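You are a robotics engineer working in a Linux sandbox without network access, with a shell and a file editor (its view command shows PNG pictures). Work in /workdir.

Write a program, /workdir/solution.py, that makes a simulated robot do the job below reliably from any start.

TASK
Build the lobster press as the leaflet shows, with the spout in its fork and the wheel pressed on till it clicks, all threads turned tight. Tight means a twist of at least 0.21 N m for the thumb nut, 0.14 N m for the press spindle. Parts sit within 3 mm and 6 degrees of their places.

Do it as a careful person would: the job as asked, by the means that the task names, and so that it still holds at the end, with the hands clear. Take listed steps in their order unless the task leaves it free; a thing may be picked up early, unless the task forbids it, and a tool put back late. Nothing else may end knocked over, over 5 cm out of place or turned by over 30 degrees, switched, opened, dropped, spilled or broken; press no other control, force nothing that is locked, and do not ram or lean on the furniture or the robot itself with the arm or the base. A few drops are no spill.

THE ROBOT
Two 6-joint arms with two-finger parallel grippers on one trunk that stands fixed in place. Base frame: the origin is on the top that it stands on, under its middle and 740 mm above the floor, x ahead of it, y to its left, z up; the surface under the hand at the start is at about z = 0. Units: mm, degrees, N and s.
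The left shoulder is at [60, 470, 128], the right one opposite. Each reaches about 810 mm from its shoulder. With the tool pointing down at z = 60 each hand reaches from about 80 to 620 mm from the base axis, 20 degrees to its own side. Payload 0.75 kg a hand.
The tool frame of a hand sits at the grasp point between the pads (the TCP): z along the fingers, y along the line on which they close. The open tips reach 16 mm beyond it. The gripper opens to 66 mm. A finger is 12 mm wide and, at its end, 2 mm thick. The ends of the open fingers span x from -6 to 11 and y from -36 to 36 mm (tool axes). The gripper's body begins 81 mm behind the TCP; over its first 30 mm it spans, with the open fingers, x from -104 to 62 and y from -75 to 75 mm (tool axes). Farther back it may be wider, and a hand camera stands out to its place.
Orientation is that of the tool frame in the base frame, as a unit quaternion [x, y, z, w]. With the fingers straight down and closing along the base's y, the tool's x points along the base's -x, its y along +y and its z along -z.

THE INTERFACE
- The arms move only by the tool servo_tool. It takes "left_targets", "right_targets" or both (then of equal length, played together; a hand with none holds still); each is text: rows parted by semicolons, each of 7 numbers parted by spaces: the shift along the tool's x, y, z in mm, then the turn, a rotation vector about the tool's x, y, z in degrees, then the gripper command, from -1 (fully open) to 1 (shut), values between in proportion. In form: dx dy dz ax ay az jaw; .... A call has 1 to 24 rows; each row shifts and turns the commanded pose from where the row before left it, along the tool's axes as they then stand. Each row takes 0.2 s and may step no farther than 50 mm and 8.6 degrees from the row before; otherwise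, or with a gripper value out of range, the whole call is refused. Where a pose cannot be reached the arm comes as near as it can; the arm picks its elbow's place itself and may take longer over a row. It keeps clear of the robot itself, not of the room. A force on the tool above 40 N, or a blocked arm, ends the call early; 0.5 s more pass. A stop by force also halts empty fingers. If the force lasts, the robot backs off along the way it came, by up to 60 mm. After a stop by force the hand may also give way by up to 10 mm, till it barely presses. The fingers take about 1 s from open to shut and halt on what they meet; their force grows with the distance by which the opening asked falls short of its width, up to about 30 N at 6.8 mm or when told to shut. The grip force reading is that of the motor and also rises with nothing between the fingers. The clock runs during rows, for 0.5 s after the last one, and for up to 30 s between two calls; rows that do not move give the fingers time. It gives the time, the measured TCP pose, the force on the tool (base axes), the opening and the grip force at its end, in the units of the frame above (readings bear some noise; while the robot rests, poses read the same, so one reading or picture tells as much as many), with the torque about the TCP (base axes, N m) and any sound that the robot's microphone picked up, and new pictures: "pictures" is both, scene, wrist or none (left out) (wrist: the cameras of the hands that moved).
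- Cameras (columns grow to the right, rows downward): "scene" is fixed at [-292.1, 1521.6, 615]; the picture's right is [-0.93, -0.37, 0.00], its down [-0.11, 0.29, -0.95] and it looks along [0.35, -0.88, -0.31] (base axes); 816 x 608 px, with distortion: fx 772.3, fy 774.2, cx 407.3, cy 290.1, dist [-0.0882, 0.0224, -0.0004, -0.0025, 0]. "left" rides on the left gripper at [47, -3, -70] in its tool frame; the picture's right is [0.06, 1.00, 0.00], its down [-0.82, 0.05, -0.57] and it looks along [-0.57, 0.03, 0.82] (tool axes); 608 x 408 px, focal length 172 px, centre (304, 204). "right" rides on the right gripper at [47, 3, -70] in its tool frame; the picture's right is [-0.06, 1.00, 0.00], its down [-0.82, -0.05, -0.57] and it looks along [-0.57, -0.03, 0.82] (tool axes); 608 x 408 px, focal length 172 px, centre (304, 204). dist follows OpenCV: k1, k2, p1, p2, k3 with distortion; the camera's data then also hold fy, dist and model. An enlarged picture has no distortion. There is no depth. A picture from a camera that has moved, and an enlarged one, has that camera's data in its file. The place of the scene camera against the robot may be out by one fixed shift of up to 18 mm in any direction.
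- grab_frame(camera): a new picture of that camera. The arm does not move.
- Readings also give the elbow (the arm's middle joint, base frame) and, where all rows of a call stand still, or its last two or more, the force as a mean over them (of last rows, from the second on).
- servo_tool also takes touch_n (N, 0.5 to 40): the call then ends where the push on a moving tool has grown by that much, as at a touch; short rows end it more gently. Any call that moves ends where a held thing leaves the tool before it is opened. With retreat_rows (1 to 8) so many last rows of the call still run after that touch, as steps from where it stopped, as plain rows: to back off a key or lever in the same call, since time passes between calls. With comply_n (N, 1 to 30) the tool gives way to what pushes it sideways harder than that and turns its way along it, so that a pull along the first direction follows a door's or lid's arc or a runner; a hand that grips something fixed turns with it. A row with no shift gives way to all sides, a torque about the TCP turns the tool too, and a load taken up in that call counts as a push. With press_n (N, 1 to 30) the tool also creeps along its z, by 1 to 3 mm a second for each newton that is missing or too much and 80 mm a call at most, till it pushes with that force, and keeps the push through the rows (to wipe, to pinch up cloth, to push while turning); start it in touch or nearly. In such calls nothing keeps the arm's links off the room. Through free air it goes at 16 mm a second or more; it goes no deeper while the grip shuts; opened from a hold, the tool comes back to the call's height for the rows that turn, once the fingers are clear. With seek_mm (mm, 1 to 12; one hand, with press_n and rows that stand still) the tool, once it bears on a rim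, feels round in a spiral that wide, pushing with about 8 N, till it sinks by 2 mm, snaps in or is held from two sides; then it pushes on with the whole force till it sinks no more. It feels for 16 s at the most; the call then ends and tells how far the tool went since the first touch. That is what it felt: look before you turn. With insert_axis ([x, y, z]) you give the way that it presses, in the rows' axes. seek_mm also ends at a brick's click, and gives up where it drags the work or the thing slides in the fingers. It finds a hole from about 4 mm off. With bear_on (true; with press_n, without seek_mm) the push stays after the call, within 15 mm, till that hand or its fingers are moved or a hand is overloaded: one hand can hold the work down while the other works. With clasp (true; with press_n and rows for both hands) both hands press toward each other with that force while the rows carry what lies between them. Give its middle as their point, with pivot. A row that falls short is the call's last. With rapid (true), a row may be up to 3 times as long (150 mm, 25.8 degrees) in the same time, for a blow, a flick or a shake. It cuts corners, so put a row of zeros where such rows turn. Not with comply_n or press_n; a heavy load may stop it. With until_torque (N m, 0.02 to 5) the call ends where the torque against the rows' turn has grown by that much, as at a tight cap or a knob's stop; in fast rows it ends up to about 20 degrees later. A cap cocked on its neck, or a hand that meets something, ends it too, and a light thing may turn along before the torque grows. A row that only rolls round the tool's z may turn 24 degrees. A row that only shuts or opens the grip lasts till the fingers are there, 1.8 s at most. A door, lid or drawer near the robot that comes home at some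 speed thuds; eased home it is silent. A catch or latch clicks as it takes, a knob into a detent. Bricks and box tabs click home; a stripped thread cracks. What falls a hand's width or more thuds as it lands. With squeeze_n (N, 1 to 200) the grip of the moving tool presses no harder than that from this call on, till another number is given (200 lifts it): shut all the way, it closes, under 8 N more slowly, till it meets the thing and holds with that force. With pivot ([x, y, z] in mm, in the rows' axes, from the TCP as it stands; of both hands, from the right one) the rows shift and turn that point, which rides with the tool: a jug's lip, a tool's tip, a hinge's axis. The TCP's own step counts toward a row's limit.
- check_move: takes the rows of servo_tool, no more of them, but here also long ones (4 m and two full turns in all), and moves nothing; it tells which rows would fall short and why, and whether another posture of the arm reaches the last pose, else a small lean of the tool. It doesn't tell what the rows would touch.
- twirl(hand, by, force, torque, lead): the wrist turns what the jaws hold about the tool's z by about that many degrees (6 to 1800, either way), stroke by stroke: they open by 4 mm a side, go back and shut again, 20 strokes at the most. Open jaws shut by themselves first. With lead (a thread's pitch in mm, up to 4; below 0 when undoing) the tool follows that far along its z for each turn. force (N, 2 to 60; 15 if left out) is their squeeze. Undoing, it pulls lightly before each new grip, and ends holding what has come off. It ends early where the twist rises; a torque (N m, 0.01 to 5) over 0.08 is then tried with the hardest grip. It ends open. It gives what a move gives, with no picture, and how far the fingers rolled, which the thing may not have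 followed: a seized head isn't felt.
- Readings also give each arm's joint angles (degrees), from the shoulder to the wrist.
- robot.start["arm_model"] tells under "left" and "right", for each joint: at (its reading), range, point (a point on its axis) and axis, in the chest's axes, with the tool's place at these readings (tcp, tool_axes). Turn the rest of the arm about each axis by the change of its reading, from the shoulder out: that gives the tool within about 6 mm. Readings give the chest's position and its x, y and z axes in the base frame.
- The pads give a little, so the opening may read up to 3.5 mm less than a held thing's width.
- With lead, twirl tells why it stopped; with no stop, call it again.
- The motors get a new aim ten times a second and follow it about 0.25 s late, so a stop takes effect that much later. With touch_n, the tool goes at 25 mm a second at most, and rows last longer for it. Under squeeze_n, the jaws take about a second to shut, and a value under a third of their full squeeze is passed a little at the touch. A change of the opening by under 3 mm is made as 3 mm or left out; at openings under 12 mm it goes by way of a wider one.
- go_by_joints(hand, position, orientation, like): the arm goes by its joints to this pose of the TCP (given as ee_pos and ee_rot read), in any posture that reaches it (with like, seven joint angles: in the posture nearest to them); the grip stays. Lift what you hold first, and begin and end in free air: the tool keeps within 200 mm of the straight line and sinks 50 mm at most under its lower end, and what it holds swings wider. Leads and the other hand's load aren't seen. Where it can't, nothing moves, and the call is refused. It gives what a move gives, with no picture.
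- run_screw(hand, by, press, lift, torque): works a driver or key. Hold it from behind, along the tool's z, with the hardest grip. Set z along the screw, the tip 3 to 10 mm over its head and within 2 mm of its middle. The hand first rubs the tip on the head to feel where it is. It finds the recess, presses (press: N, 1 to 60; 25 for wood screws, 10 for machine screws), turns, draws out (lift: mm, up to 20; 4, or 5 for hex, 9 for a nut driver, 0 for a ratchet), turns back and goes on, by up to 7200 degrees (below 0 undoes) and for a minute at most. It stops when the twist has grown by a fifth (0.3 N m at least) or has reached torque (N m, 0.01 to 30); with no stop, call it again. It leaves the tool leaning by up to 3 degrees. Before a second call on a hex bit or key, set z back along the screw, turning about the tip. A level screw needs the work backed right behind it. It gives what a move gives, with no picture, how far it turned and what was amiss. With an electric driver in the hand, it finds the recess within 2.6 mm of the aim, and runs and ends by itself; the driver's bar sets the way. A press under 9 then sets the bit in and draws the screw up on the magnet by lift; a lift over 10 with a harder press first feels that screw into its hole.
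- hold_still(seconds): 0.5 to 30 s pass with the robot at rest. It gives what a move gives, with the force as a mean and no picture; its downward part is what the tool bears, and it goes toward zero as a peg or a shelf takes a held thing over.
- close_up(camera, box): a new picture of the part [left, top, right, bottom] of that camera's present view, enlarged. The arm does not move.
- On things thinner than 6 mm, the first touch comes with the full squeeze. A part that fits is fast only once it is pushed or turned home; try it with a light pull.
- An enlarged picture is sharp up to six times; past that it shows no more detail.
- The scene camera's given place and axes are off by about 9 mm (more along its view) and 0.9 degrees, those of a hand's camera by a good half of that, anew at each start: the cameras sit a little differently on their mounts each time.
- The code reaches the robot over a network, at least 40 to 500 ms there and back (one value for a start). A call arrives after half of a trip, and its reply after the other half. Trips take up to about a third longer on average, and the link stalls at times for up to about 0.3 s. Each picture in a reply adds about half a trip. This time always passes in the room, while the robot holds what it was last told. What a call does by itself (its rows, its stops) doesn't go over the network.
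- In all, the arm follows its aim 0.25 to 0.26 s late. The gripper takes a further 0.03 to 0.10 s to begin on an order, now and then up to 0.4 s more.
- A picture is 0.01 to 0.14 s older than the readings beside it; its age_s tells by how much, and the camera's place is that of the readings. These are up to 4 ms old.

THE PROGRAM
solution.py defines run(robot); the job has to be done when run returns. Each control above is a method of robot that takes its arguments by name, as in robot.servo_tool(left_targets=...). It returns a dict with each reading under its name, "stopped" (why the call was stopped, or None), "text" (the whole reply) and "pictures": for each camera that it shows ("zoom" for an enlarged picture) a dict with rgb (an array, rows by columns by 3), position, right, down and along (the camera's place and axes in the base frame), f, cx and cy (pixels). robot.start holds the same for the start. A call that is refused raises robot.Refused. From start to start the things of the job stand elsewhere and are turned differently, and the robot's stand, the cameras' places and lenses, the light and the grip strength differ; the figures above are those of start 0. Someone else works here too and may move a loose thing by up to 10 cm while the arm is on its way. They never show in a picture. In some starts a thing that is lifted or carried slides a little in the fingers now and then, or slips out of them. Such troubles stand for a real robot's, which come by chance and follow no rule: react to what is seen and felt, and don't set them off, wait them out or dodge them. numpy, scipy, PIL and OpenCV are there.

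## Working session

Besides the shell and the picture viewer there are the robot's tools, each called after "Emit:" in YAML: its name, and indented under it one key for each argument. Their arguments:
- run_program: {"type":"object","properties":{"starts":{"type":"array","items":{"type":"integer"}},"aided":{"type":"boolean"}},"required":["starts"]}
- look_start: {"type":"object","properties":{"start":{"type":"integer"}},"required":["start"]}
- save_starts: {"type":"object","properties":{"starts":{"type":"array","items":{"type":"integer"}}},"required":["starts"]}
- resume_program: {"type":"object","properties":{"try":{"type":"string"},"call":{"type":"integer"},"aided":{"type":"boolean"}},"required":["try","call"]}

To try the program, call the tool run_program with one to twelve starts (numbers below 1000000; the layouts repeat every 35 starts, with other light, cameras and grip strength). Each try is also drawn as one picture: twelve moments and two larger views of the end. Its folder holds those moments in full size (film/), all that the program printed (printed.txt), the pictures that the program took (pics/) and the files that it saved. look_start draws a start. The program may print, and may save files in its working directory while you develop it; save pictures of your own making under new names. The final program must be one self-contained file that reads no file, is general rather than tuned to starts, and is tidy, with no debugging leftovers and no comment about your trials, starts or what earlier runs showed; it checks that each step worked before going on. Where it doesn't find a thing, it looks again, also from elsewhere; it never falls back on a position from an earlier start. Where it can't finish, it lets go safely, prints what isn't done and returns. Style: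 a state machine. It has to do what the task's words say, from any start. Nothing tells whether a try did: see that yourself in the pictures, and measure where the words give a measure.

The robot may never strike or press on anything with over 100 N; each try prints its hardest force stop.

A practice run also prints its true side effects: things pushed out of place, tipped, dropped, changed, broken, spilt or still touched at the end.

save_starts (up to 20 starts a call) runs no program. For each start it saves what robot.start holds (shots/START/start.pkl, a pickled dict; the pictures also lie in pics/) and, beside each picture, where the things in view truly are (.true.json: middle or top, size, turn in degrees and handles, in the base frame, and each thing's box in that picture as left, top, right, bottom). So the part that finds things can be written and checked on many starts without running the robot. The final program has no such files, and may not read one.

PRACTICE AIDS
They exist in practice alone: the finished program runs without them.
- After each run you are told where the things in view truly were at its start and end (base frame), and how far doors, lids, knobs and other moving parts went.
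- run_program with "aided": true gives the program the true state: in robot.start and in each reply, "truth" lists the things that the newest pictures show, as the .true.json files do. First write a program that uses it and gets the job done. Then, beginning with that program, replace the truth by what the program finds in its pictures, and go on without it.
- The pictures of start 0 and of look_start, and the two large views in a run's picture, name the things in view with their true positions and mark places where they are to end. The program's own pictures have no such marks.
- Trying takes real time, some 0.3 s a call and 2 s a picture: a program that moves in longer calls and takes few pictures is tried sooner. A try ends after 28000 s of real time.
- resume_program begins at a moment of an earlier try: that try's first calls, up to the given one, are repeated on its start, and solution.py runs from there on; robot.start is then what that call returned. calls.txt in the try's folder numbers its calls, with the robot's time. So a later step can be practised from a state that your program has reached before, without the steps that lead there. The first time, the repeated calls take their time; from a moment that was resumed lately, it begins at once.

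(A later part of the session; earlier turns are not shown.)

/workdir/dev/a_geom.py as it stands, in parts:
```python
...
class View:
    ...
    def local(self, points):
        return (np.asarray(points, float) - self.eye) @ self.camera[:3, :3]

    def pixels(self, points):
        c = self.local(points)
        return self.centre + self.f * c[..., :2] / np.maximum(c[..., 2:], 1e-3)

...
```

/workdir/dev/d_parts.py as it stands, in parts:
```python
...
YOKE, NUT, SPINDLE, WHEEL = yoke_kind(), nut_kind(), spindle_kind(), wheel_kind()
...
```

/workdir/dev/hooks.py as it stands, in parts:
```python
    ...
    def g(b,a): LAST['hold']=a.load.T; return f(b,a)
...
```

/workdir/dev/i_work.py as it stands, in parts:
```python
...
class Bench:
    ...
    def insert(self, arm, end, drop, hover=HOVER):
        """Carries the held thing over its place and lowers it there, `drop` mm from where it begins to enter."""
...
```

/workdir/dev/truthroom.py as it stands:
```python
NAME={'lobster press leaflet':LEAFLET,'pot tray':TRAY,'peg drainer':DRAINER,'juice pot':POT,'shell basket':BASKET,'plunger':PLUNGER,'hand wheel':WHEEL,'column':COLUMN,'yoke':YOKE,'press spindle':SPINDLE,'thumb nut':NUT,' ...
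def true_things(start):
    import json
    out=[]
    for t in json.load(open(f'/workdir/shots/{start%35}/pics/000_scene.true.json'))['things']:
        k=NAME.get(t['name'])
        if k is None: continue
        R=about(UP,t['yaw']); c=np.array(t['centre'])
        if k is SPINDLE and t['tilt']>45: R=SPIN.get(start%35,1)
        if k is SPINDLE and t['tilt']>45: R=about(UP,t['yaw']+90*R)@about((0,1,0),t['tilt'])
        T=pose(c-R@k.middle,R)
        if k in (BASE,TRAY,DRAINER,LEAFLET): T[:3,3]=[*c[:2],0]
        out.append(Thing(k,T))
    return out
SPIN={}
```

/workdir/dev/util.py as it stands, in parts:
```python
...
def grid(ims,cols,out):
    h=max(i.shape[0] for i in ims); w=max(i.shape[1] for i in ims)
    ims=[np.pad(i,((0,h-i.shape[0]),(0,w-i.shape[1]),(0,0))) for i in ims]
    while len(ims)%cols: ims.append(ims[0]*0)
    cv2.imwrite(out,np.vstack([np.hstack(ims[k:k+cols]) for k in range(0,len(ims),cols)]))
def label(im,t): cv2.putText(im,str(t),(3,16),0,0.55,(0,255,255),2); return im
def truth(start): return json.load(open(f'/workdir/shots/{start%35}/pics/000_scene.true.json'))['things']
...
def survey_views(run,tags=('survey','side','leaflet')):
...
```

```bash
cd /workdir
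cat dev/t_plan.py dev/t_find.py dev/fake.py; python3 - <<'P'
import sys; sys.path.insert(0,'/workdir/dev')
from util import *
for s in range(35):
    T=truth(s); g=lambda n:[t for t in T if t['name']==n]
    f=lambda t:'%4.0f %4.0f %2.0f y%4.0f t%3.0f'%(*t['centre'],t['yaw'],t['tilt'])
    print(s,'|',f(g('press spindle')[0]),'|',' , '.join(f(t) for t in g('thumb nut')),'|',f(g('yoke')[0]),'| L',*[int(v) for v in g('lobster press leaflet')[0]['centre'][:2]])
P
```

```text
import sys,time; sys.path.insert(0,'/workdir/dev')
from util import *
from h_grip import *
exec(open('/workdir/dev/truthroom.py').read())
class Rb: pass
STEPS=[(POT,(0,0,20),12,25),(BASKET,(0,0,23),59,25),(PLUNGER,(0,0,86),21,25),(COLUMN,(85,0,20),164,45),(COLUMN,(-85,0,20),164,45),(YOKE,(0,0,155),29,25),(NUT,(85,0,178),6,25),(NUT,(-85,0,178),6,25),(SPINDLE,(0,0,141),36,40),(WHEEL,(0,0,197),13,25)]
for s in map(int,sys.argv[1:]):
    rb=Rb(); rb.start=pickle.load(open(f'/workdir/shots/{s}/start.pkl','rb')); arms=[Arm(rb,n) for n in('left','right')]; room=Room(arms)
    for a,g in zip(arms,(1,-1)): a.read=a.linkage.solve(pose((330,g*450,280),facing(0)))
    th=true_things(s); room.things+=th; B=[t for t in th if t.kind is BASE][0]; done=[]; out=[]; t0=time.time()
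    for k,p,drop,lift in STEPS:
        seat=B.T@pose(p); txt=''
        for leg in range(2):
            c,pl,home,t=min([(*route(room,t,lift,[seat],drop),t) for t in th if t.kind is k and t not in done],key=lambda o:o[0])
            if pl is None: txt+=' NONE'; break
            z=(pl.end@pl.grip)[:3,:3]; txt+=f" {pl.arm.name[0]}{pl.cost:.1f}"+('' if home else f'@{pl.end[0,3]:.0f},{pl.end[1,3]:.0f}'); t.T=pl.end
            if home: break
        out.append(k.name[:3]+txt); t.T=seat; done.append(t)
    print(s,f'{time.time()-t0:.0f}s',' |'.join(out),flush=True)
import sys,time; sys.path.insert(0,'/workdir/dev')
from util import *
from g_find import *
NAME={'leaflet':'lobster press leaflet','tray':'pot tray','drainer':'peg drainer','pot':'juice pot','basket':'shell basket','plunger':'plunger','wheel':'hand wheel','column':'column','yoke':'yoke','spindle':'press spindle','nut':'thumb nut'}
def go(run,tags):
    s=int(run.split('start')[1]); V,B,A=survey_views(run,tags); tr=truth(s); others=[(BASE.model,B)]; explain(V,Thing(BASE,B)); out=[]; t00=time.time()
    Lr=((200,130),(520,470)); Rr=((180,-420),(680,-10))
    for kind,tilts,reg,pr,side in [(LEAFLET,[0],((540,-150),(700,260)),belief(20,.1,8,.5),None),(TRAY,[0],((280,220),(440,400)),belief(20,.1,8,.5),'left'),(DRAINER,[0],((280,-280),(440,-120)),belief(20,.1,8,.5),'right'),
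        (POT,[0],Lr,belief(10,1,10,2),'left'),(BASKET,[0],Lr,belief(10,1,1,2),'left'),(WHEEL,[0],Lr,belief(10,5,10,3),'left'),(PLUNGER,[0],Lr,belief(10,1,1,2),'left'),
        (COLUMN,[0],Rr,belief(10,1,1,2),'right'),(COLUMN,[0],Rr,belief(10,1,1,2),'right'),(YOKE,[0],Rr,belief(10,6,10,8),'right'),(NUT,[0],Rr,belief(10,1,1,2),'right'),(NUT,[0],Rr,belief(10,1,1,2),'right'),(SPINDLE,[0,92],Rr,belief(10,5,10,3),'right')]:
        vs=[v for v in V if (v.tag=='leaflet')==(side is None) and side in (None,v.arm.name)]; t0=time.time()
        if kind is LEAFLET: kind.rests=lambda t:[upright((0,0,0),y) for y in range(-111,-68,3)]
        g,T=hunt(vs,kind,tilts,reg,others,pr); th=Thing(kind,T); m=th.middle
        c=min((t for t in tr if t['name']==NAME[kind.name]),key=lambda t:np.linalg.norm(m-t['centre'])); e=m-c['centre']
        if kind not in (TRAY,DRAINER): explain(V,th); others.append((kind.model,T))
        g2=hunt(vs,kind,tilts,reg,others,pr)[0] if '-2' in sys.argv and kind.size<150 else 0
        out.append(f"{kind.name[:4]} {g:.2f}/{g2:.2f} {e[0]:.0f},{e[1]:.0f},{e[2]:.0f} t{angle(T[:3,2],UP)-c['tilt']:.0f}"+(f" y{wrap((heading(T[:3,0])-c['yaw'])*360/kind.period)*kind.period/360:.0f}" if kind.period>60 else '')+f" {time.time()-t0:.1f}s"+(' BAD' if np.linalg.norm(e[:2])>12 else ''))
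    print(s,f'{time.time()-t00:.0f}s',' | '.join(out),flush=True)
if __name__=='__main__':
    for r in sys.argv[2:]:
        if r[0]!='-': go(r,sys.argv[1].split(','))
"""kinematic stand-in robot, for catching coding errors: python3 dev/fake.py START"""
import sys,os,pickle,numpy as np
from scipy.spatial.transform import Rotation as Ro
sys.path.insert(0,'/workdir/dev'); import a_geom as g, b_kin as bk
class Fake:
    class Refused(Exception): pass
    def __init__(s,n):
        s.start=pickle.load(open(f'/workdir/shots/{n}/start.pkl','rb')); s.t=0; s.st=dict(s.start)
        s.k={h:bk.Linkage(s.start['arm_model'][h],np.array([0,0,128.])) for h in('left','right')}; s.T={h:k.forward(k.first) for h,k in s.k.items()}
        cam=lambda p:g.pose(p['position'],np.column_stack([p['right'],p['down'],p['along']]))
        s.m={h:g.inverse(s.T[h])@cam(s.start['pictures'][h]) for h in s.k}; s.q={h:k.first for h,k in s.k.items()}
    def servo_tool(s,**k):
        for h in s.k:
            if h+'_targets' in k:
                rows=k[h+'_targets'].split(';'); assert len(rows)<=24
                for r in rows:
                    v=np.array(r.split(),float); assert np.linalg.norm(v[:3])<=50 and (np.linalg.norm(v[3:6])<=8.6 or (abs(v[3:5]).max()<1e-9 and abs(v[5])<=24)) and abs(v[6])<=1,v
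                    s.T[h]=s.T[h]@g.pose(v[:3],g.turn(np.radians(v[3:6]))); s.t+=.2; a=s.k[h].solve(s.T[h]); P=np.radians([0.14, 0.66, 0.44, 0.18, 0.2, 0.24]); s.q[h]=np.clip(s.q[h],a-P,a+P)
                T=s.k[h].forward(s.q[h]); j=np.zeros(7); j[s.k[h].JOINTS]=np.degrees(s.q[h]*s.k[h].signs)
                s.st.update({h+'_ee_pos':T[:3,3],h+'_ee_rot':Ro.from_matrix(T[:3,:3]).as_quat(),h+'_joint angles':j,h+'_gripper_width':max(33*(1-v[6]),getattr(s,'w',0))})
        s.t+=.75; return dict(s.st,time=s.t,stopped=None,text="",pictures={})
    def pic(s,h):
        C=s.k[h].forward(s.q[h])@s.m[h]; return dict(s.start['pictures'][h],position=C[:3,3],right=C[:3,0],down=C[:3,1],along=C[:3,2])
    def grab_frame(s,camera): return dict(pictures={camera:s.pic(camera)})
    def close_up(s,camera,box): return dict(pictures={"zoom":s.pic(camera if camera!="scene" else "left")})
if __name__=='__main__':
    os.makedirs('/tmp/fake',exist_ok=True); os.chdir('/tmp/fake'); sys.path.insert(0,'/workdir'); import solution as S
    S.search=lambda view,model,poses,*a,**k: S.Fit(poses[len(poses)//2],.9,200,np.zeros((6,6)),np.zeros(6)); S.grade=lambda *a:.6; S.Calibration.add=lambda *a:True
    fk=Fake(int(sys.argv[1])); tt=S.Bench.take
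    def take(b,thing,*a): fk.w=S.GRIPS[thing.kind].width; return tt(b,thing,*a)
    S.Bench.take=take; pol=S.Calibration.polish
    def polish(c): c.base.T=[t for t in S.true_things(S.START) if t.kind is S.BASE][0].T
    S.Calibration.polish=polish
    S.run(fk); print(open('dev.txt').read())
0 |  418 -318 19 y-100 t 90 |  293 -305 18 y -49 t  0 ,  277 -197 18 y  88 t  0 |  368 -200 25 y -90 t  0 | L 615 -12
1 |  282 -322 17 y -90 t 94 |  299 -169 18 y-168 t  0 ,  312  -87 18 y 153 t  0 |  363 -181 25 y -93 t  0 | L 619 37
2 |  453 -275 44 y -90 t  0 |  337 -128 18 y  -5 t  0 ,  246 -305 18 y  93 t  0 |  371 -263 25 y 112 t  1 | L 613 -17
3 |  292 -111 19 y -18 t 90 |  239 -138 18 y-148 t  0 ,  302 -295 18 y 144 t  0 |  361 -208 25 y -92 t  0 | L 631 101
4 |  314 -108 19 y -90 t 90 |  543 -179 14 y  68 t  0 ,  239 -231 18 y -71 t  0 |  361 -204 25 y -92 t  0 | L 627 91
5 |  491 -242 19 y -63 t 90 |  214 -188 14 y  51 t  0 ,  293 -277 18 y 171 t  0 |  354  -78 24 y  68 t  5 | L 623 130
6 |  479 -332 17 y-118 t 95 |  286 -188 18 y -13 t  0 ,  331 -284 18 y -72 t  0 |  279  -90 24 y  11 t  0 | L 620 0
7 |  281 -302 19 y  17 t 90 |  308 -158 18 y-171 t  0 ,  246 -167 18 y-167 t  0 |  373 -328 24 y 108 t  8 | L 631 12
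8 |  332 -339 17 y -58 t 95 |  404  -62 14 y  73 t  0 ,  271 -158 18 y  72 t  0 |  368 -206 25 y -90 t  0 | L 614 69
9 |  477 -255 19 y-172 t 90 |  253 -182 18 y  60 t  0 ,  305 -198 18 y  96 t  0 |  373 -196 25 y -87 t  0 | L 627 72
10 |  645 -249 15 y   0 t 90 |  318 -101 18 y-104 t  0 ,  311 -284 18 y -59 t  0 |  321 -194 20 y   3 t  3 | L 632 105
11 |  461 -248 19 y 174 t 90 |  313 -131 18 y -61 t  0 ,  301 -284 18 y-135 t  0 |  367 -202 25 y -89 t  0 | L 622 65
12 |  491  -42 15 y -27 t 90 |  300  -74 18 y  14 t  0 ,  250 -265 18 y  99 t  0 |  394 -317 22 y 143 t 10 | L 623 70
13 |  307 -116 19 y -37 t 90 |  289 -282 18 y -33 t  0 ,  214 -213 14 y  47 t  0 |  369 -285 24 y -83 t  1 | L 616 80
14 |  501 -341 15 y -43 t 90 |  245 -125 18 y  -9 t  0 ,  264 -203 18 y -91 t  0 |  402 -221 15 y  89 t  0 | L 624 67
15 |  275 -133 19 y  54 t 90 |  253 -191 18 y -28 t  0 ,  324  -92 18 y  -1 t  0 |  356 -227 25 y  76 t  0 | L 620 3
16 |  261 -235 19 y -85 t 90 |  272 -178 18 y  82 t  0 ,  297 -290 18 y 131 t  0 |  378 -198 25 y -91 t  0 | L 631 65
17 |  299 -128 19 y -99 t 90 |  304 -200 18 y-166 t  0 ,  250 -265 18 y-112 t  0 |  368 -200 25 y -90 t  0 | L 619 153
18 |  467 -347 15 y-109 t 90 |  303  -93 18 y -56 t  0 ,  301 -295 18 y  17 t  0 |  368 -200 25 y -90 t  0 | L 624 81
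19 |  396  -65 17 y  74 t 95 |  282 -190 18 y   0 t  0 ,  299 -339 14 y  74 t  0 |  368 -200 25 y -90 t  0 | L 621 85
20 |  258 -121 19 y  45 t 90 |  291 -113 18 y -71 t  0 ,  473 -265 18 y-101 t  0 |  364 -204 25 y -91 t  0 | L 628 131
21 |  309  -99 19 y -19 t 90 |  301 -293 18 y-158 t  0 ,  274 -188 18 y  25 t  0 |  372 -193 25 y -89 t  0 | L 627 87
22 |  486 -291 19 y 145 t 90 |  309 -185 18 y -67 t  0 ,  304 -272 18 y 145 t  0 |  382 -326 24 y -93 t  1 | L 629 45
23 |  287 -294 19 y  36 t 90 |  430  -59 14 y -12 t  0 ,  487 -340 14 y 176 t  0 |  295 -109 20 y  -2 t  3 | L 623 70
24 |  450  -52 17 y  81 t 95 |  286 -296 18 y -44 t  0 ,  308 -178 18 y-174 t  0 |  382 -196 25 y 101 t  0 | L 623 -7
25 |  505 -305 17 y  35 t 95 |  316 -134 18 y -29 t  0 ,  275 -294 18 y 142 t  0 |  368 -200 25 y -90 t  0 | L 617 26
26 |  209 -157 16 y 179 t 94 |  352  -75 18 y  13 t  0 ,  260 -287 18 y  -2 t  0 |  385 -319 22 y  53 t  8 | L 624 93
27 |  291 -104 19 y-163 t 90 |  243 -172 18 y -90 t  0 ,  268 -276 18 y 175 t  0 |  379 -178 25 y  97 t  0 | L 613 53
28 |  409 -365 15 y 103 t 90 |  257 -130 18 y 139 t  0 ,  310 -217 18 y  33 t  0 |  370 -183 25 y -89 t  0 | L 628 94
29 |  438 -246 19 y  15 t 90 |  467 -308 18 y 150 t  0 ,  297 -230 18 y-151 t  0 |  368 -200 25 y -90 t  0 | L 628 106
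30 |  488  -83 19 y  84 t 90 |  285 -293 18 y 159 t  0 ,  216 -213 14 y  41 t  0 |  391 -330 23 y-105 t  5 | L 623 70
31 |  387 -337 16 y -67 t 93 |  244 -172 18 y 132 t  0 ,  250 -252 18 y -45 t  0 |  331 -194 21 y -91 t 20 | L 623 70
32 |  478 -296 19 y  84 t 90 |  304  -98 18 y-177 t  0 ,  283 -190 18 y -21 t  0 |  354 -254 25 y 102 t  1 | L 626 55
33 |  528 -319 15 y  -3 t 90 |  279 -121 18 y   9 t  0 ,  422 -298 18 y-123 t  0 |  409  -76 24 y-177 t  0 | L 632 76
34 |  504 -314 17 y -39 t 95 |  246 -127 18 y 165 t  0 ,  278 -281 18 y  47 t  0 |  368 -200 25 y -90 t  0 | L 616 31
```

```bash
cd /workdir; (python3 dev/t_find.py survey,leaflet -2 012_start2 012_start10 012_start12 012_start14 > /tmp/f1.txt &  python3 dev/t_find.py survey,leaflet -2 012_start19 012_start23 012_start26 > /tmp/f2.txt; wait); cat /tmp/f1.txt /tmp/f2.txt
```

```text
2 52s leaf 0.66/0.00 -1,1,-9 t0 y-1 0.8s | tray 0.66/0.00 0,-1,-1 t0 y1 0.6s | drai 0.54/0.00 -2,1,1 t0 y-0 1.7s | pot 0.51/0.00 -4,1,-3 t0 y1 10.2s | bask 0.56/0.30 -2,-2,-4 t2 0.9s | whee 0.61/0.00 -1,-0,-4 t-1 3.1s | plun 0.62/0.62 -0,1,-1 t1 1.0s | colu 0.71/0.69 -1,2,-2 t0 2.0s | colu 0.69/0.03 -2,1,-1 t0 1.5s | yoke 0.63/0.26 -2,1,-0 t-0 y-0 14.3s | nut 0.56/0.41 -2,2,-1 t0 1.7s | nut 0.41/0.40 -3,-2,-0 t0 1.4s | spin 0.34/0.42 47,164,-24 t91 12.3s BAD
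10 53s leaf 0.63/0.00 2,-3,-8 t0 y1 0.8s | tray 0.74/0.00 -2,-2,0 t0 y0 0.7s | drai 0.63/0.00 -3,-2,-0 t0 y1 1.4s | pot 0.52/0.00 -5,-3,-2 t1 y0 12.0s | bask 0.39/0.29 -1,-3,-2 t1 0.9s | whee 0.65/0.00 2,-2,-1 t-1 2.8s | plun 0.60/0.41 -2,-0,1 t1 0.9s | colu 0.58/0.53 -2,-2,-4 t1 1.8s | colu 0.53/0.03 -3,-3,0 t1 2.0s | yoke 0.66/0.16 -2,-4,-1 t0 y1 15.7s | nut 0.64/0.57 -1,-4,1 t0 1.5s | nut 0.57/0.41 -4,-4,-2 t0 1.5s | spin 0.39/0.35 -204,-21,29 t-84 11.3s BAD
12 49s leaf 0.70/0.00 2,-1,-9 t0 y-0 0.9s | tray 0.77/0.00 3,1,-2 t0 y-0 0.6s | drai 0.71/0.00 2,-0,-0 t0 y-0 1.7s | pot 0.53/0.00 1,1,-4 t1 y-0 9.7s | bask 0.51/0.32 2,2,-4 t0 0.7s | whee 0.60/0.01 3,1,-4 t1 2.4s | plun 0.63/0.21 3,0,-1 t1 0.8s | colu 0.73/0.70 3,-1,-0 t0 1.8s | colu 0.70/0.14 3,-1,-2 t0 1.4s | yoke 0.67/0.24 2,-0,-2 t-0 y0 13.1s | nut 0.59/0.58 3,-0,-1 t0 1.3s | nut 0.58/0.40 2,-3,-0 t0 2.1s | spin 0.37/0.37 -36,-8,2 t5 12.0s BAD
14 43s leaf 0.75/0.00 2,1,-9 t0 y0 0.9s | tray 0.75/0.00 0,2,-1 t0 y0 0.7s | drai 0.70/0.00 2,0,-0 t0 y0 1.8s | pot 0.53/0.00 8,3,-2 t1 y-168 8.1s | bask 0.53/0.29 0,1,-2 t0 0.7s | whee 0.65/0.04 1,2,-3 t-0 2.4s | plun 0.64/0.64 0,2,0 t1 0.9s | colu 0.71/0.70 2,1,-2 t0 1.4s | colu 0.70/0.27 2,0,-1 t0 1.1s | yoke 0.59/0.25 2,0,-0 t1 y0 12.0s | nut 0.47/0.49 3,-1,-1 t0 1.2s | nut 0.49/0.30 5,-2,-0 t0 1.4s | spin 0.73/0.32 2,3,2 t-1 10.6s
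19 51s leaf 0.76/0.00 4,-5,-9 t0 y0 0.7s | tray 0.80/0.00 5,-3,-1 t0 y-0 0.5s | drai 0.62/0.00 0,-3,-0 t0 y-0 1.4s | pot 0.50/0.14 14,-1,-3 t0 y-173 10.0s BAD | bask 0.43/0.30 5,-2,-2 t0 1.1s | whee 0.61/0.02 6,-3,-2 t1 3.1s | plun 0.68/0.68 6,-2,-1 t1 0.9s | colu 0.73/0.67 2,-3,-3 t0 1.8s | colu 0.67/0.34 1,-3,-2 t0 1.3s | yoke 0.67/0.27 0,-3,-1 t1 y-0 13.7s | nut 0.53/0.54 0,-2,-0 t0 1.5s | nut 0.54/0.50 3,-3,-0 t0 1.5s | spin 0.40/0.32 49,-205,25 t-89 13.8s BAD
23 54s leaf 0.69/0.00 0,4,-8 t0 y1 1.0s | tray 0.78/0.00 -3,-1,-1 t0 y1 0.6s | drai 0.70/0.00 -1,2,-0 t0 y1 1.7s | pot 0.52/0.00 -8,-0,-0 t1 y1 10.1s | bask 0.60/0.23 -3,-1,-1 t0 0.8s | whee 0.59/0.01 -3,0,-0 t4 3.5s | plun 0.59/0.22 -5,2,2 t1 1.3s | colu 0.68/0.63 -1,4,-3 t1 1.7s | colu 0.63/0.02 0,3,-2 t0 1.4s | yoke 0.70/0.29 -2,1,0 t1 y1 13.6s | nut 0.65/0.45 -3,2,3 t0 1.8s | nut 0.45/0.00 -0,6,3 t0 1.8s | spin 0.41/0.39 157,29,26 t-83 14.5s BAD
26 51s leaf 0.72/0.00 -1,-0,-9 t0 y-0 0.8s | tray 0.77/0.00 -1,2,-1 t0 y0 0.5s | drai 0.69/0.00 -3,2,-0 t0 y-0 1.6s | pot 0.47/0.00 -3,7,-1 t2 y-4 9.6s | bask 0.37/0.34 -1,2,-2 t0 1.0s | whee 0.59/0.03 -1,1,-2 t1 3.1s | plun 0.65/0.65 -2,2,1 t1 1.0s | colu 0.72/0.66 -2,2,-1 t0 1.8s | colu 0.66/0.06 -2,2,-1 t0 1.5s | yoke 0.67/0.23 -3,1,0 t-0 y-1 13.6s | nut 0.53/0.49 -0,4,-5 t0 1.7s | nut 0.49/0.07 -3,-0,-1 t0 1.7s | spin 0.47/0.39 -1,1,7 t-6 13.3s
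```

```bash
cd /workdir; python3 - <<'P'
import sys; sys.path.insert(0,'/workdir/dev')
from util import *
V,B,A=survey_views('012_start12',('survey','leaflet'))
grid([cv2.resize(v.rgb[:,:,::-1],None,fx=.85,fy=.85,interpolation=cv2.INTER_AREA) for v in V],3,'v/a.png'); print([(round(v.f),v.size) for v in V])
P
```

```text
[(359, array([608, 408])), (345, array([608, 408])), (172, array([608, 408])), (365, array([608, 408])), (354, array([608, 408])), (324, array([608, 408])), (172, array([608, 408]))]
```

View /workdir/v/a.png

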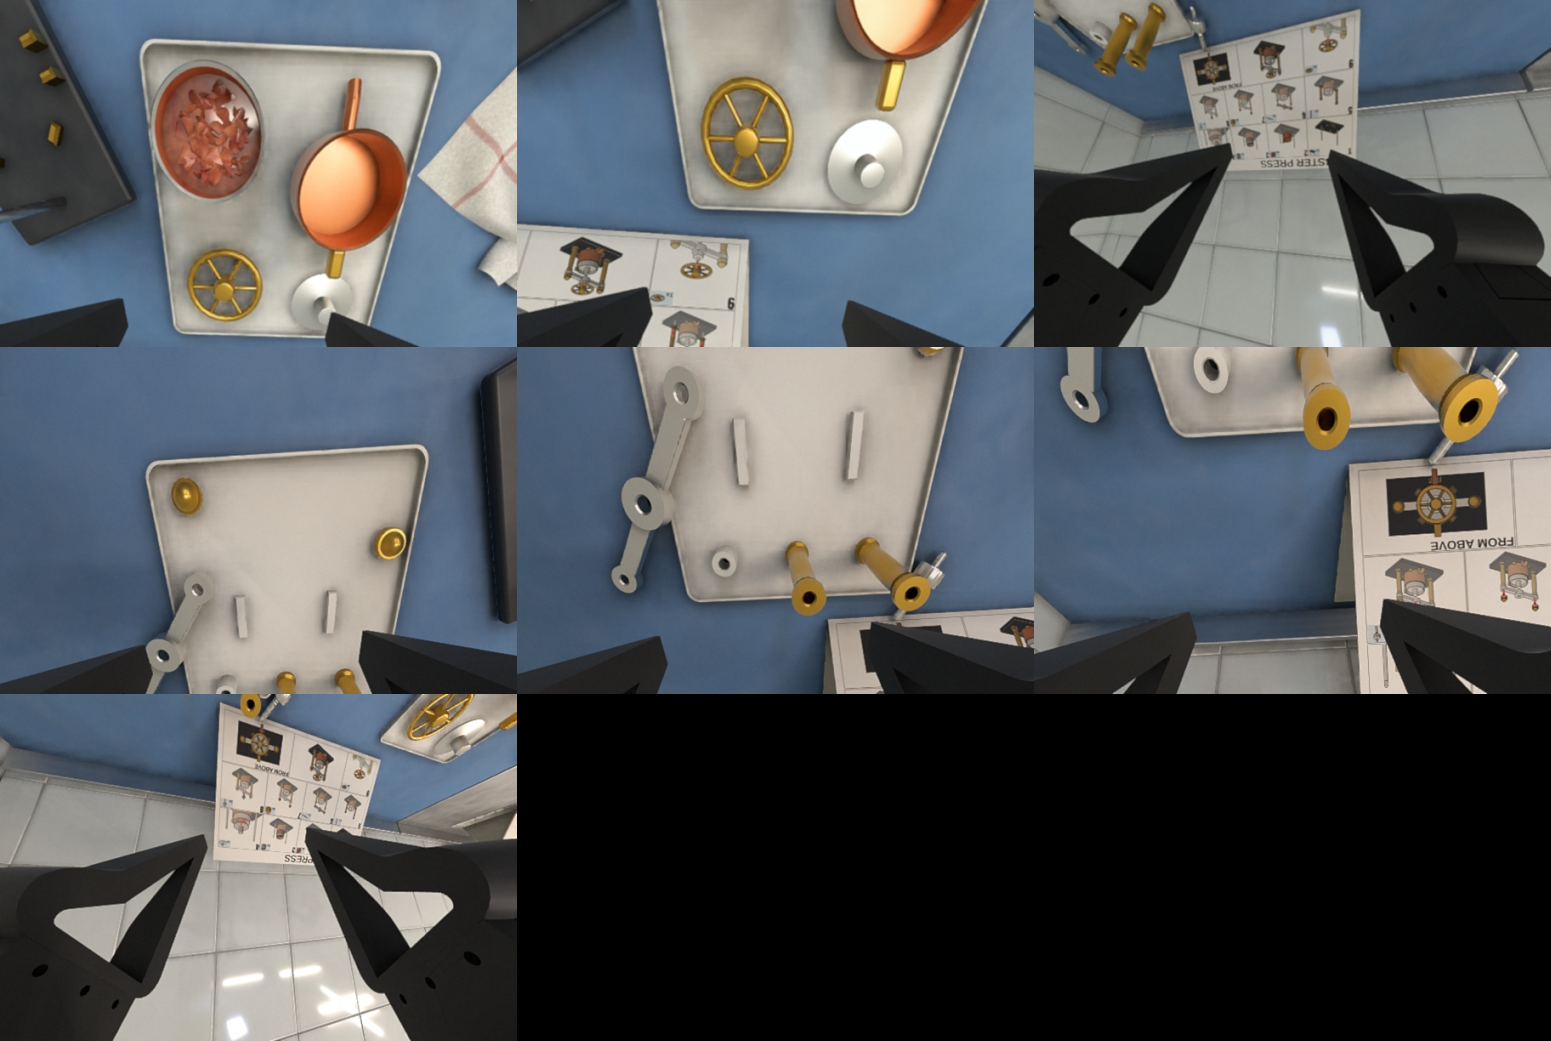

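```bash
cd /workdir; python3 - <<'P'
import sys; sys.path.insert(0,'/workdir/dev')
from util import *
from g_find import *
ims=[]
for s in (2,10,12,14,19,23,26):
    V,B,A=survey_views(f'012_start{s}',('survey','side'))
    t=[t for t in truth(s) if 'spindle' in t['name']][0]; c=np.array(t['centre']); k=0
    for v in sorted([v for v in V if v.arm.name=='right'],key=lambda v:np.linalg.norm(v.pixels(c)-v.centre))[:2]:
        p=v.pixels(c); r=55*v.f/v.local(c)[2]
        M=np.array([[125/r,0,125-p[0]*125/r],[0,125/r,125-p[1]*125/r]]); ims.append(label(cv2.warpAffine(v.rgb[:,:,::-1].copy(),M,(250,250),flags=cv2.INTER_CUBIC),f'{s} {v.tag} {r/55:.2f}'))
grid(ims,5,'v/a.png')
P
```

```text
(no output)
```

View /workdir/v/a.png

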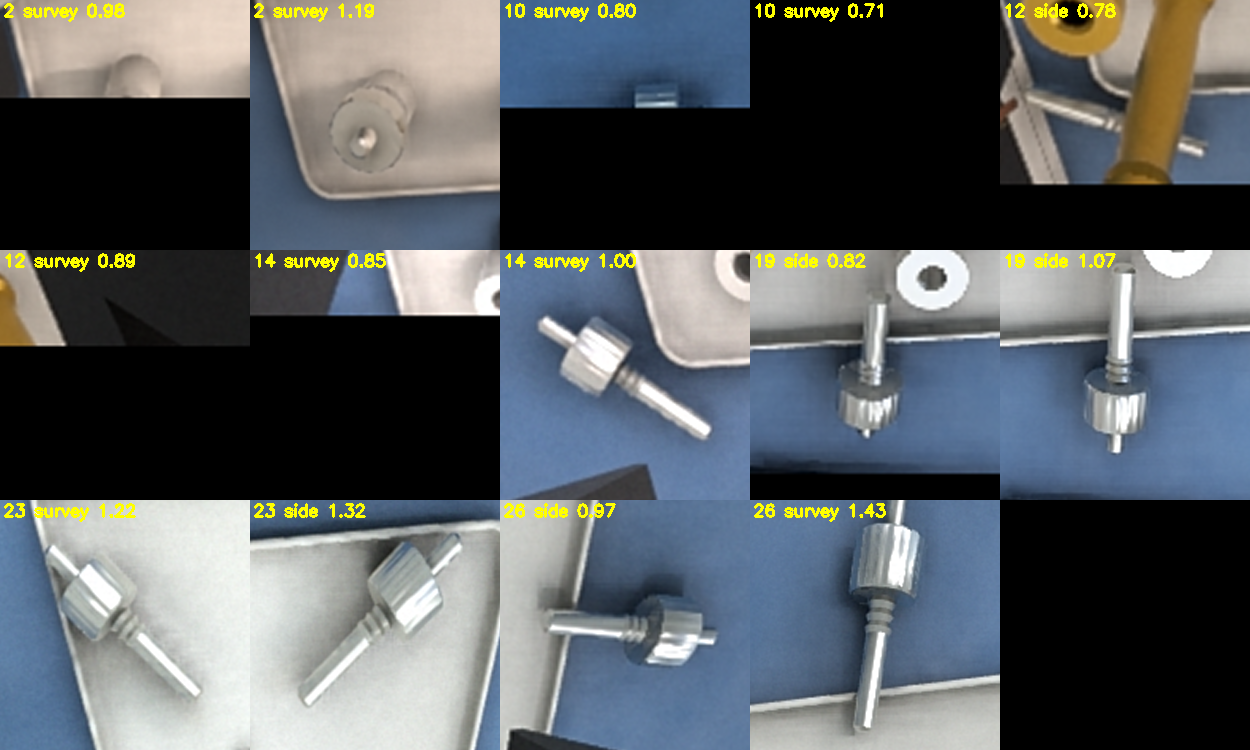

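```bash
cd /workdir; python3 - <<'P'
import sys; sys.path.insert(0,'/workdir/dev')
from util import *
import collections
D=collections.defaultdict(list)
for s in range(35):
    for t in truth(s): D[t['name']].append((*t['centre'],t['yaw'],t.get('tilt',0)))
for k,v in D.items():
    v=np.array(v); print(k,len(v),v.min(0),v.max(0))
ims=[cv2.resize(cv2.imread(f'shots/{s}/pics/000_scene.png')[150:520,100:620],None,fx=.6,fy=.6,interpolation=cv2.INTER_AREA) for s in range(0,35,2)][:15]
grid(ims,5,'v/a.png')
P
```

```text
press base 35 [ 235.   32.   92. -179.    0.] [370. 120.  92. 171.   0.]
juice pot 35 [ 267.  329.   35. -104.    0.] [325. 399.  36. -80.   1.]
shell basket 35 [ 262.  208.   46. -105.    0.] [317. 280.  46. 124.   0.]
plunger 35 [417. 352.  25. -98.   0.] [451. 404.  25.  94.   0.]
column 70 [ 309. -210.   72.  -93.    0.] [ 464. -103.   72.   -1.    0.]
yoke 35 [ 279. -330.   15. -177.    0.] [409. -76.  25. 143.  20.]
thumb nut 70 [ 214. -340.   14. -177.    0.] [543. -59.  18. 176.   0.]
press spindle 35 [ 209. -365.   15. -172.    0.] [645. -42.  44. 179.  95.]
hand wheel 35 [ 395.  201.   16. -174.    0.] [460. 286.  20. 148.   8.]
peg drainer 35 [ 356. -208.   17.  -93.    0.] [ 382. -177.   17.   -1.    0.]
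pot tray 35 [333. 282.   8. -98.   0.] [363. 344.   8. -80.   0.]
lobster press leaflet 35 [613. -17. 133. -92.   0.] [632. 153. 133. -87.   0.]
smoker tray 1 [ 243. -275. -183.  -90.    0.] [ 243. -275. -183.  -90.    0.]
smoker lid 1 [ 158. -275. -166.  -90.    0.] [ 158. -275. -166.  -90.    0.]
```

View /workdir/v/a.png

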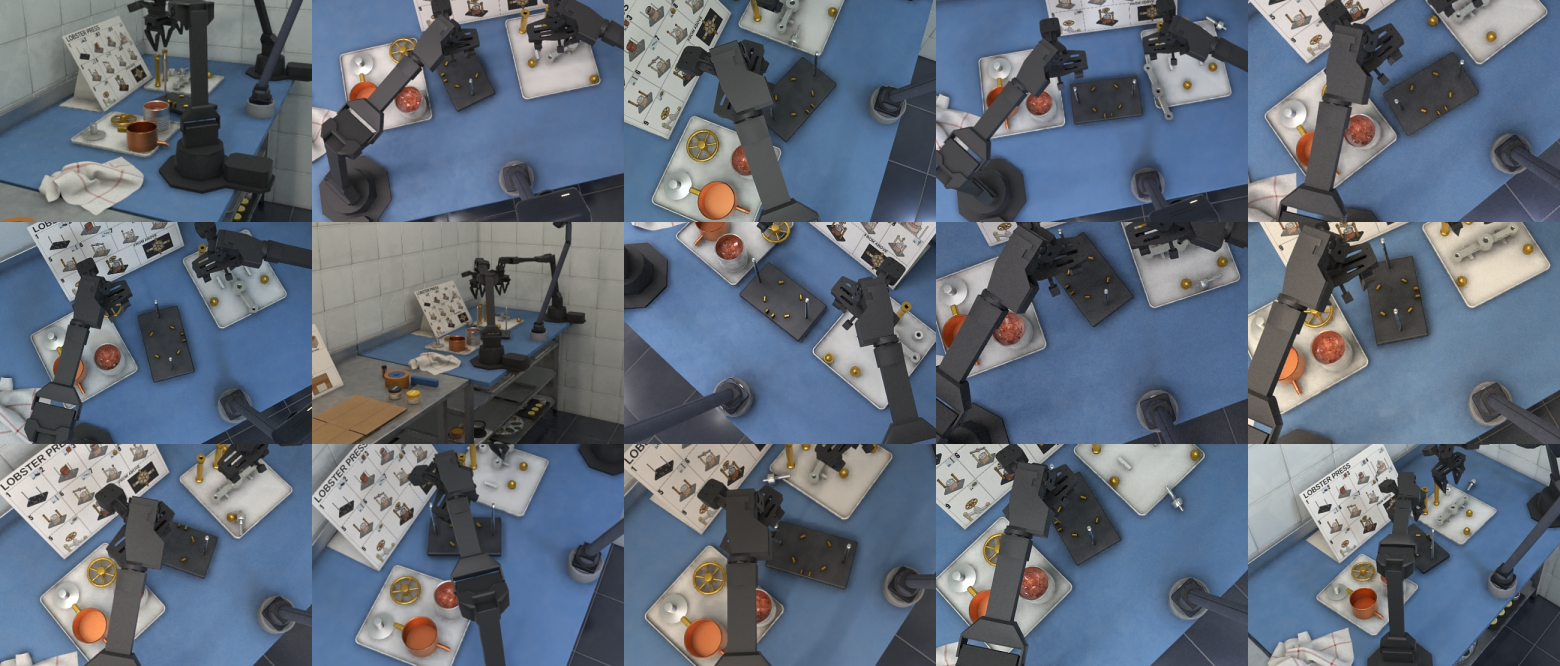

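```bash
cd /workdir; for s in 2 10 23; do tail -12 runs/012_start$s/dev.txt | awk '{printf "%s | ", substr($0,1,60)} END {print ""}' | sed 's/  */ /g'; done; grep -n "turned" runs/029_start19/dev.txt | cut -c1-50 | tail -14; grep -h "inspect\|sight\|recheck" runs/023_*/dev.txt | awk '{k=$2; for(i=1;i<=NF;i++) if($i=="share") printf "%s:%s ", substr(k,1,1), $(i+1)}' | fold -w 200; grep -h -o "stopped in row[^\"]*\|heard: [a-z ,]*" -r runs/0[12]*/calls.txt runs/0[123]*/dev.txt | sed 's/row [0-9]*//; s/left\|right//' | cut -c1-150| sort | uniq -c | sort -rn | head -20
```

```text
left 0.7605893186003683 [-0.37 0.04 -0.92 0.06 -0.08 -0.01 | left 0.8403041825095057 [ 0.76 0.83 -0.4 0.19 -0.47 -0.02 | left 0.8657314629258517 [ 0.48 -1.01 0.8 -0.14 -0.1 0.35 | left 0.8023483365949119 [ 0.68 0.53 -0.51 0.49 0.1 0.16 | left 0.7846153846153846 [ 0.53 0.53 -0.08 0.23 -0.25 0.08 | left 0.7559912854030502 [ 0.1 -0.75 0.09 -0.12 0.01 0.18 | right 0.8996212121212122 [-0.55 0.29 -0.68 0.11 -0.08 -0.0 | right 0.8953488372093024 [-0.22 0.41 0.72 0.02 0.03 0.0 | right 0.9107505070993914 [ 0.1 -0.04 -0.11 0.08 -0.06 -0.1 | right 0.8505050505050505 [ 0.8 -0.1 -0.56 -0.29 -0.02 -0.2 | right 0.8764044943820225 [ 0.26 0.22 0.1 -0.1 -0.1 0.0 | right 0.8946236559139785 [ 0.55 -0.32 -0.36 -0.09 -0.03 -0.1 | 
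left 0.7949709864603481 [-0.36 -1. -0.15 -0.01 -0.18 -0.1 | left 0.8183632734530938 [ 0.47 -0.2 -0.04 0.01 -0.14 0.1 | left 0.8180039138943248 [ 0.24 -0.4 0.32 0.2 -0.02 -0. | left 0.744421906693712 [ 0.48 1.44 -1.45 0.75 0.15 0.04] | left 0.7931034482758621 [-0.19 0.18 0.62 0.15 -0.12 0.05 | left 0.8364389233954451 [ 0.64 -0.06 0.06 0.03 -0.23 0.21 | right 0.9029850746268657 [-0.4 -0.36 -0.33 0.07 0.04 0.0 | right 0.9016393442622951 [-0.64 0.45 0.72 0.24 0.1 -0. | right 0.9099804305283757 [ 0. 0.35 -0.1 0.14 -0.14 0.0 | right 0.9197651663405088 [ 0.44 -0.07 -0.51 -0.34 -0.23 -0.1 | right 0.9099804305283757 [ 0.21 -0.04 0.86 -0.17 -0.02 -0.1 | right 0.8718535469107551 [ 0.66 -0.14 0.38 -0.02 0.14 -0.0 | 
left 0.7915904936014625 [-0. -0.69 0.12 0.1 -0.36 0.23 | left 0.8747591522157996 [ 0.24 -0.3 0.16 -0.11 -0.32 0.2 | left 0.8816067653276956 [-0.08 -0.62 0.88 -0.01 0.1 0.17 | left 0.7738791423001949 [ 0.59 1.46 -1.2 0.75 0.1 0.29 | left 0.8875502008032129 [ 0.2 0.72 -0.19 0.16 -0.16 0.19 | left 0.8591549295774648 [ 0.38 -0.68 0.58 0.14 -0.06 0.25 | right 0.8866171003717472 [-0.5 -0.19 -0.11 0.05 -0.09 -0.0 | right 0.9038461538461539 [-0.45 0.44 1.05 0.12 0.12 0.1 | right 0.9309576837416481 [ 0.35 0.24 -0.29 0.08 -0.17 -0.1 | right 0.8688524590163934 [ 0.74 0.62 -1.62 -0.36 -0.09 -0.1 | right 0.9197530864197531 [ 0.29 0.17 0.45 -0.15 0.03 0. | right 0.8577586206896551 [ 0.69 -0.41 0.55 -0.1 0.11 0.0 | 
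136:    #244 at 424 turned 2127 twist 0.07 w 27.0 
137:    #245 at 427 turned 2130 twist 0.08 w 27.0 
138:    #246 at 430 turned 2133 twist 0.10 w 27.0 
139:    #247 at 433 turned 2136 twist 0.02 w 26.9 
140:    #248 at 436 turned 2139 twist 0.02 w 26.5 
141:    #249 at 439 turned 2142 twist 0.02 w 26.2 
142:    #250 at 442 turned 2145 twist 0.10 w 26.2 
143:    #251 at 445 turned 2148 twist 0.16 w 26.0 
144:    #252 at 448 turned 2151 twist 0.24 w 26.0 
145:    #253 at 451 turned 2154 twist 0.29 w 26.0 
146:    #254 at 454 turned 2157 twist 0.33 w 26.0 
147:    #255 at 457 turned 2160 twist 0.26 w 26.0 
148:    #256 at 460 turned 2163 twist 0.31 w 26.0 
149:    #257 at 463 turned 2166 twist 0.42 w 26.2 
r:0.89/200 i:0.84/133 i:0.82/133 s:0.90/173 r:0.98/184 i:0.65/139 i:0.72/138 s:0.91/267 r:0.86/126 i:0.85/88 i:0.81/88 s:0.77/172 r:0.94/171 r:0.94/172 i:0.98/136 i:0.94/141 s:0.71/156 r:0.95/150 i:0.
97/145 i:0.96/146 s:0.50/12 r:0.83/277 i:0.90/229 i:0.95/228 r:0.88/240 i:0.96/239 i:0.87/240 s:0.72/285 r:0.76/106 i:0.62/91 i:0.66/92 r:0.69/106 r:0.69/106 i:0.66/86 i:0.73/86 s:0.75/400 r:0.85/202 
i:0.78/136 i:0.80/135 s:0.81/120 r:0.70/186 i:0.63/140 i:0.65/140 s:0.78/288 r:0.64/106 r:0.70/106 i:0.85/80 i:0.85/80 s:0.80/223 r:0.90/175 r:0.93/177 i:0.96/130 i:0.90/135 s:0.71/536 r:0.97/150 r:0.
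95/150 i:0.97/144 i:0.95/144 s:0.88/32 r:0.78/319 r:0.74/320 i:0.83/181 i:0.83/183 s:0.77/348 r:0.71/111 i:0.71/92 i:0.75/91 s:0.73/255 r:0.90/200 i:0.82/131 i:0.81/129 s:0.85/126 r:0.96/180 i:0.69/13
6 i:0.74/140 s:0.84/289 r:0.61/127 i:0.84/87 i:0.80/86 s:0.68/184 r:0.88/170 i:0.98/140 i:0.99/138 s:0.86/21 r:0.90/172 i:0.98/139 i:0.96/143 s:0.69/35 r:0.74/198 r:0.79/202 i:0.77/142 i:0.73/143 s:0.
82/209 r:0.84/184 i:0.61/135 i:0.72/137 s:0.76/286 r:0.50/130 i:0.70/91 i:0.77/91 s:0.73/391 r:0.93/174 i:0.96/143 i:0.89/143 s:0.81/488 r:0.87/173 r:0.94/172 i:0.96/132 i:0.95/130 s:0.00/0 r:0.83/313
 r:0.84/286 i:0.88/220 i:0.90/220 s:0.83/167 r:0.88/104 r:0.89/106 i:0.69/85 i:0.71/86 r:0.74/106 i:0.56/90 i:0.60/91 s:0.68/234      27 stopped in  ( hand): the force on the tool changed by as much as was asked; the commanded pose now lies on the row's line, as far along as t
     18 stopped in  ( hand): the force on the tool changed by as much as was asked; the commanded pose now lies on the row's line, as far along as th
     11 stopped in  ( hand): the torque grew by the amount asked; the commanded pose is now the measured one
      5 stopped in  ( hand): the arm was blocked (upper arm on something outside); the commanded pose is now the measured one
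      4 stopped in  ( hand): it sank and bears again, or is held from two sides; the commanded pose is now the measured one
      3 stopped in  ( hand): the arm was blocked; the commanded pose is now the measured one
      2 stopped in  ( hand): the held thing left the tool; the commanded pose is now the measured one
      2 stopped in  ( hand): the arm was blocked; the comma
      1 stopped in  ( hand): the force on the tool passed its limit at 40 N (the readings are from after the stop); the commanded pose is now the mea
      1 stopped in  ( hand): the force on the tool changed by as much as was asked; the commanded pose now lies on the row's line, as far along as 
      1 stopped in  ( hand): the arm was blocked (hand on the other arm); the commanded pose is now the measured one
      1 heard: snap
```

```bash
cd /workdir; grep -n "sight share 0.[0-9]*/[0-9]\{1,2\} \|^column" runs/023_*/dev.txt | cut -c1-120; python3 - <<'P'
import sys,glob,re; sys.path.insert(0,'/workdir/dev')
from util import *
ims=[]
for r in sorted(glob.glob('runs/023_*')):
    L=open(r+'/dev.txt').read().split('\n'); col=False
    for l in L:
        if re.match(r'^[a-z]+ (left|right)',l): col=l.startswith('column')
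        m=re.match(r'\s+#(\d+) sight',l)
        if m and col: ims.append(cv2.resize(cv2.imread(f'{r}/fit/{int(m[1]):03d}.jpg'),None,fx=.6,fy=.6,interpolation=cv2.INTER_AREA))
grid(ims,4,'v/a.png')
P
```

```text
runs/023_start19/dev.txt:42:column right 0.0 lean 40 True
runs/023_start19/dev.txt:58:column right 2.2 lean 58 True
runs/023_start19/dev.txt:65:  #157 sight share 0.50/12 [0.0 0.0 0.0 0.0 0.0 0.0]
runs/023_start21/dev.txt:43:column right 0.0 lean 35 True
runs/023_start21/dev.txt:58:column right 3.7 lean 58 True
runs/023_start21/dev.txt:66:  #154 sight share 0.88/32 [0.5 -0.6 0.1 0.0 -0.0 -0.0]
runs/023_start33/dev.txt:46:column right 0.1 lean 45 True
runs/023_start33/dev.txt:53:  #121 sight share 0.86/21 [0.0 0.0 0.0 0.0 0.0 0.0]
runs/023_start33/dev.txt:60:column right 0.0 lean 45 True
runs/023_start33/dev.txt:67:  #150 sight share 0.69/35 [1.5 -3.6 -0.0 0.0 -0.0 -0.1]
runs/023_start8/dev.txt:45:column right 0.0 lean 35 True
runs/023_start8/dev.txt:59:column right 4.0 lean 55 True
runs/023_start8/dev.txt:67:  #146 sight share 0.00/0 [0.0 0.0 0.0 0.0 0.0 0.0]
```

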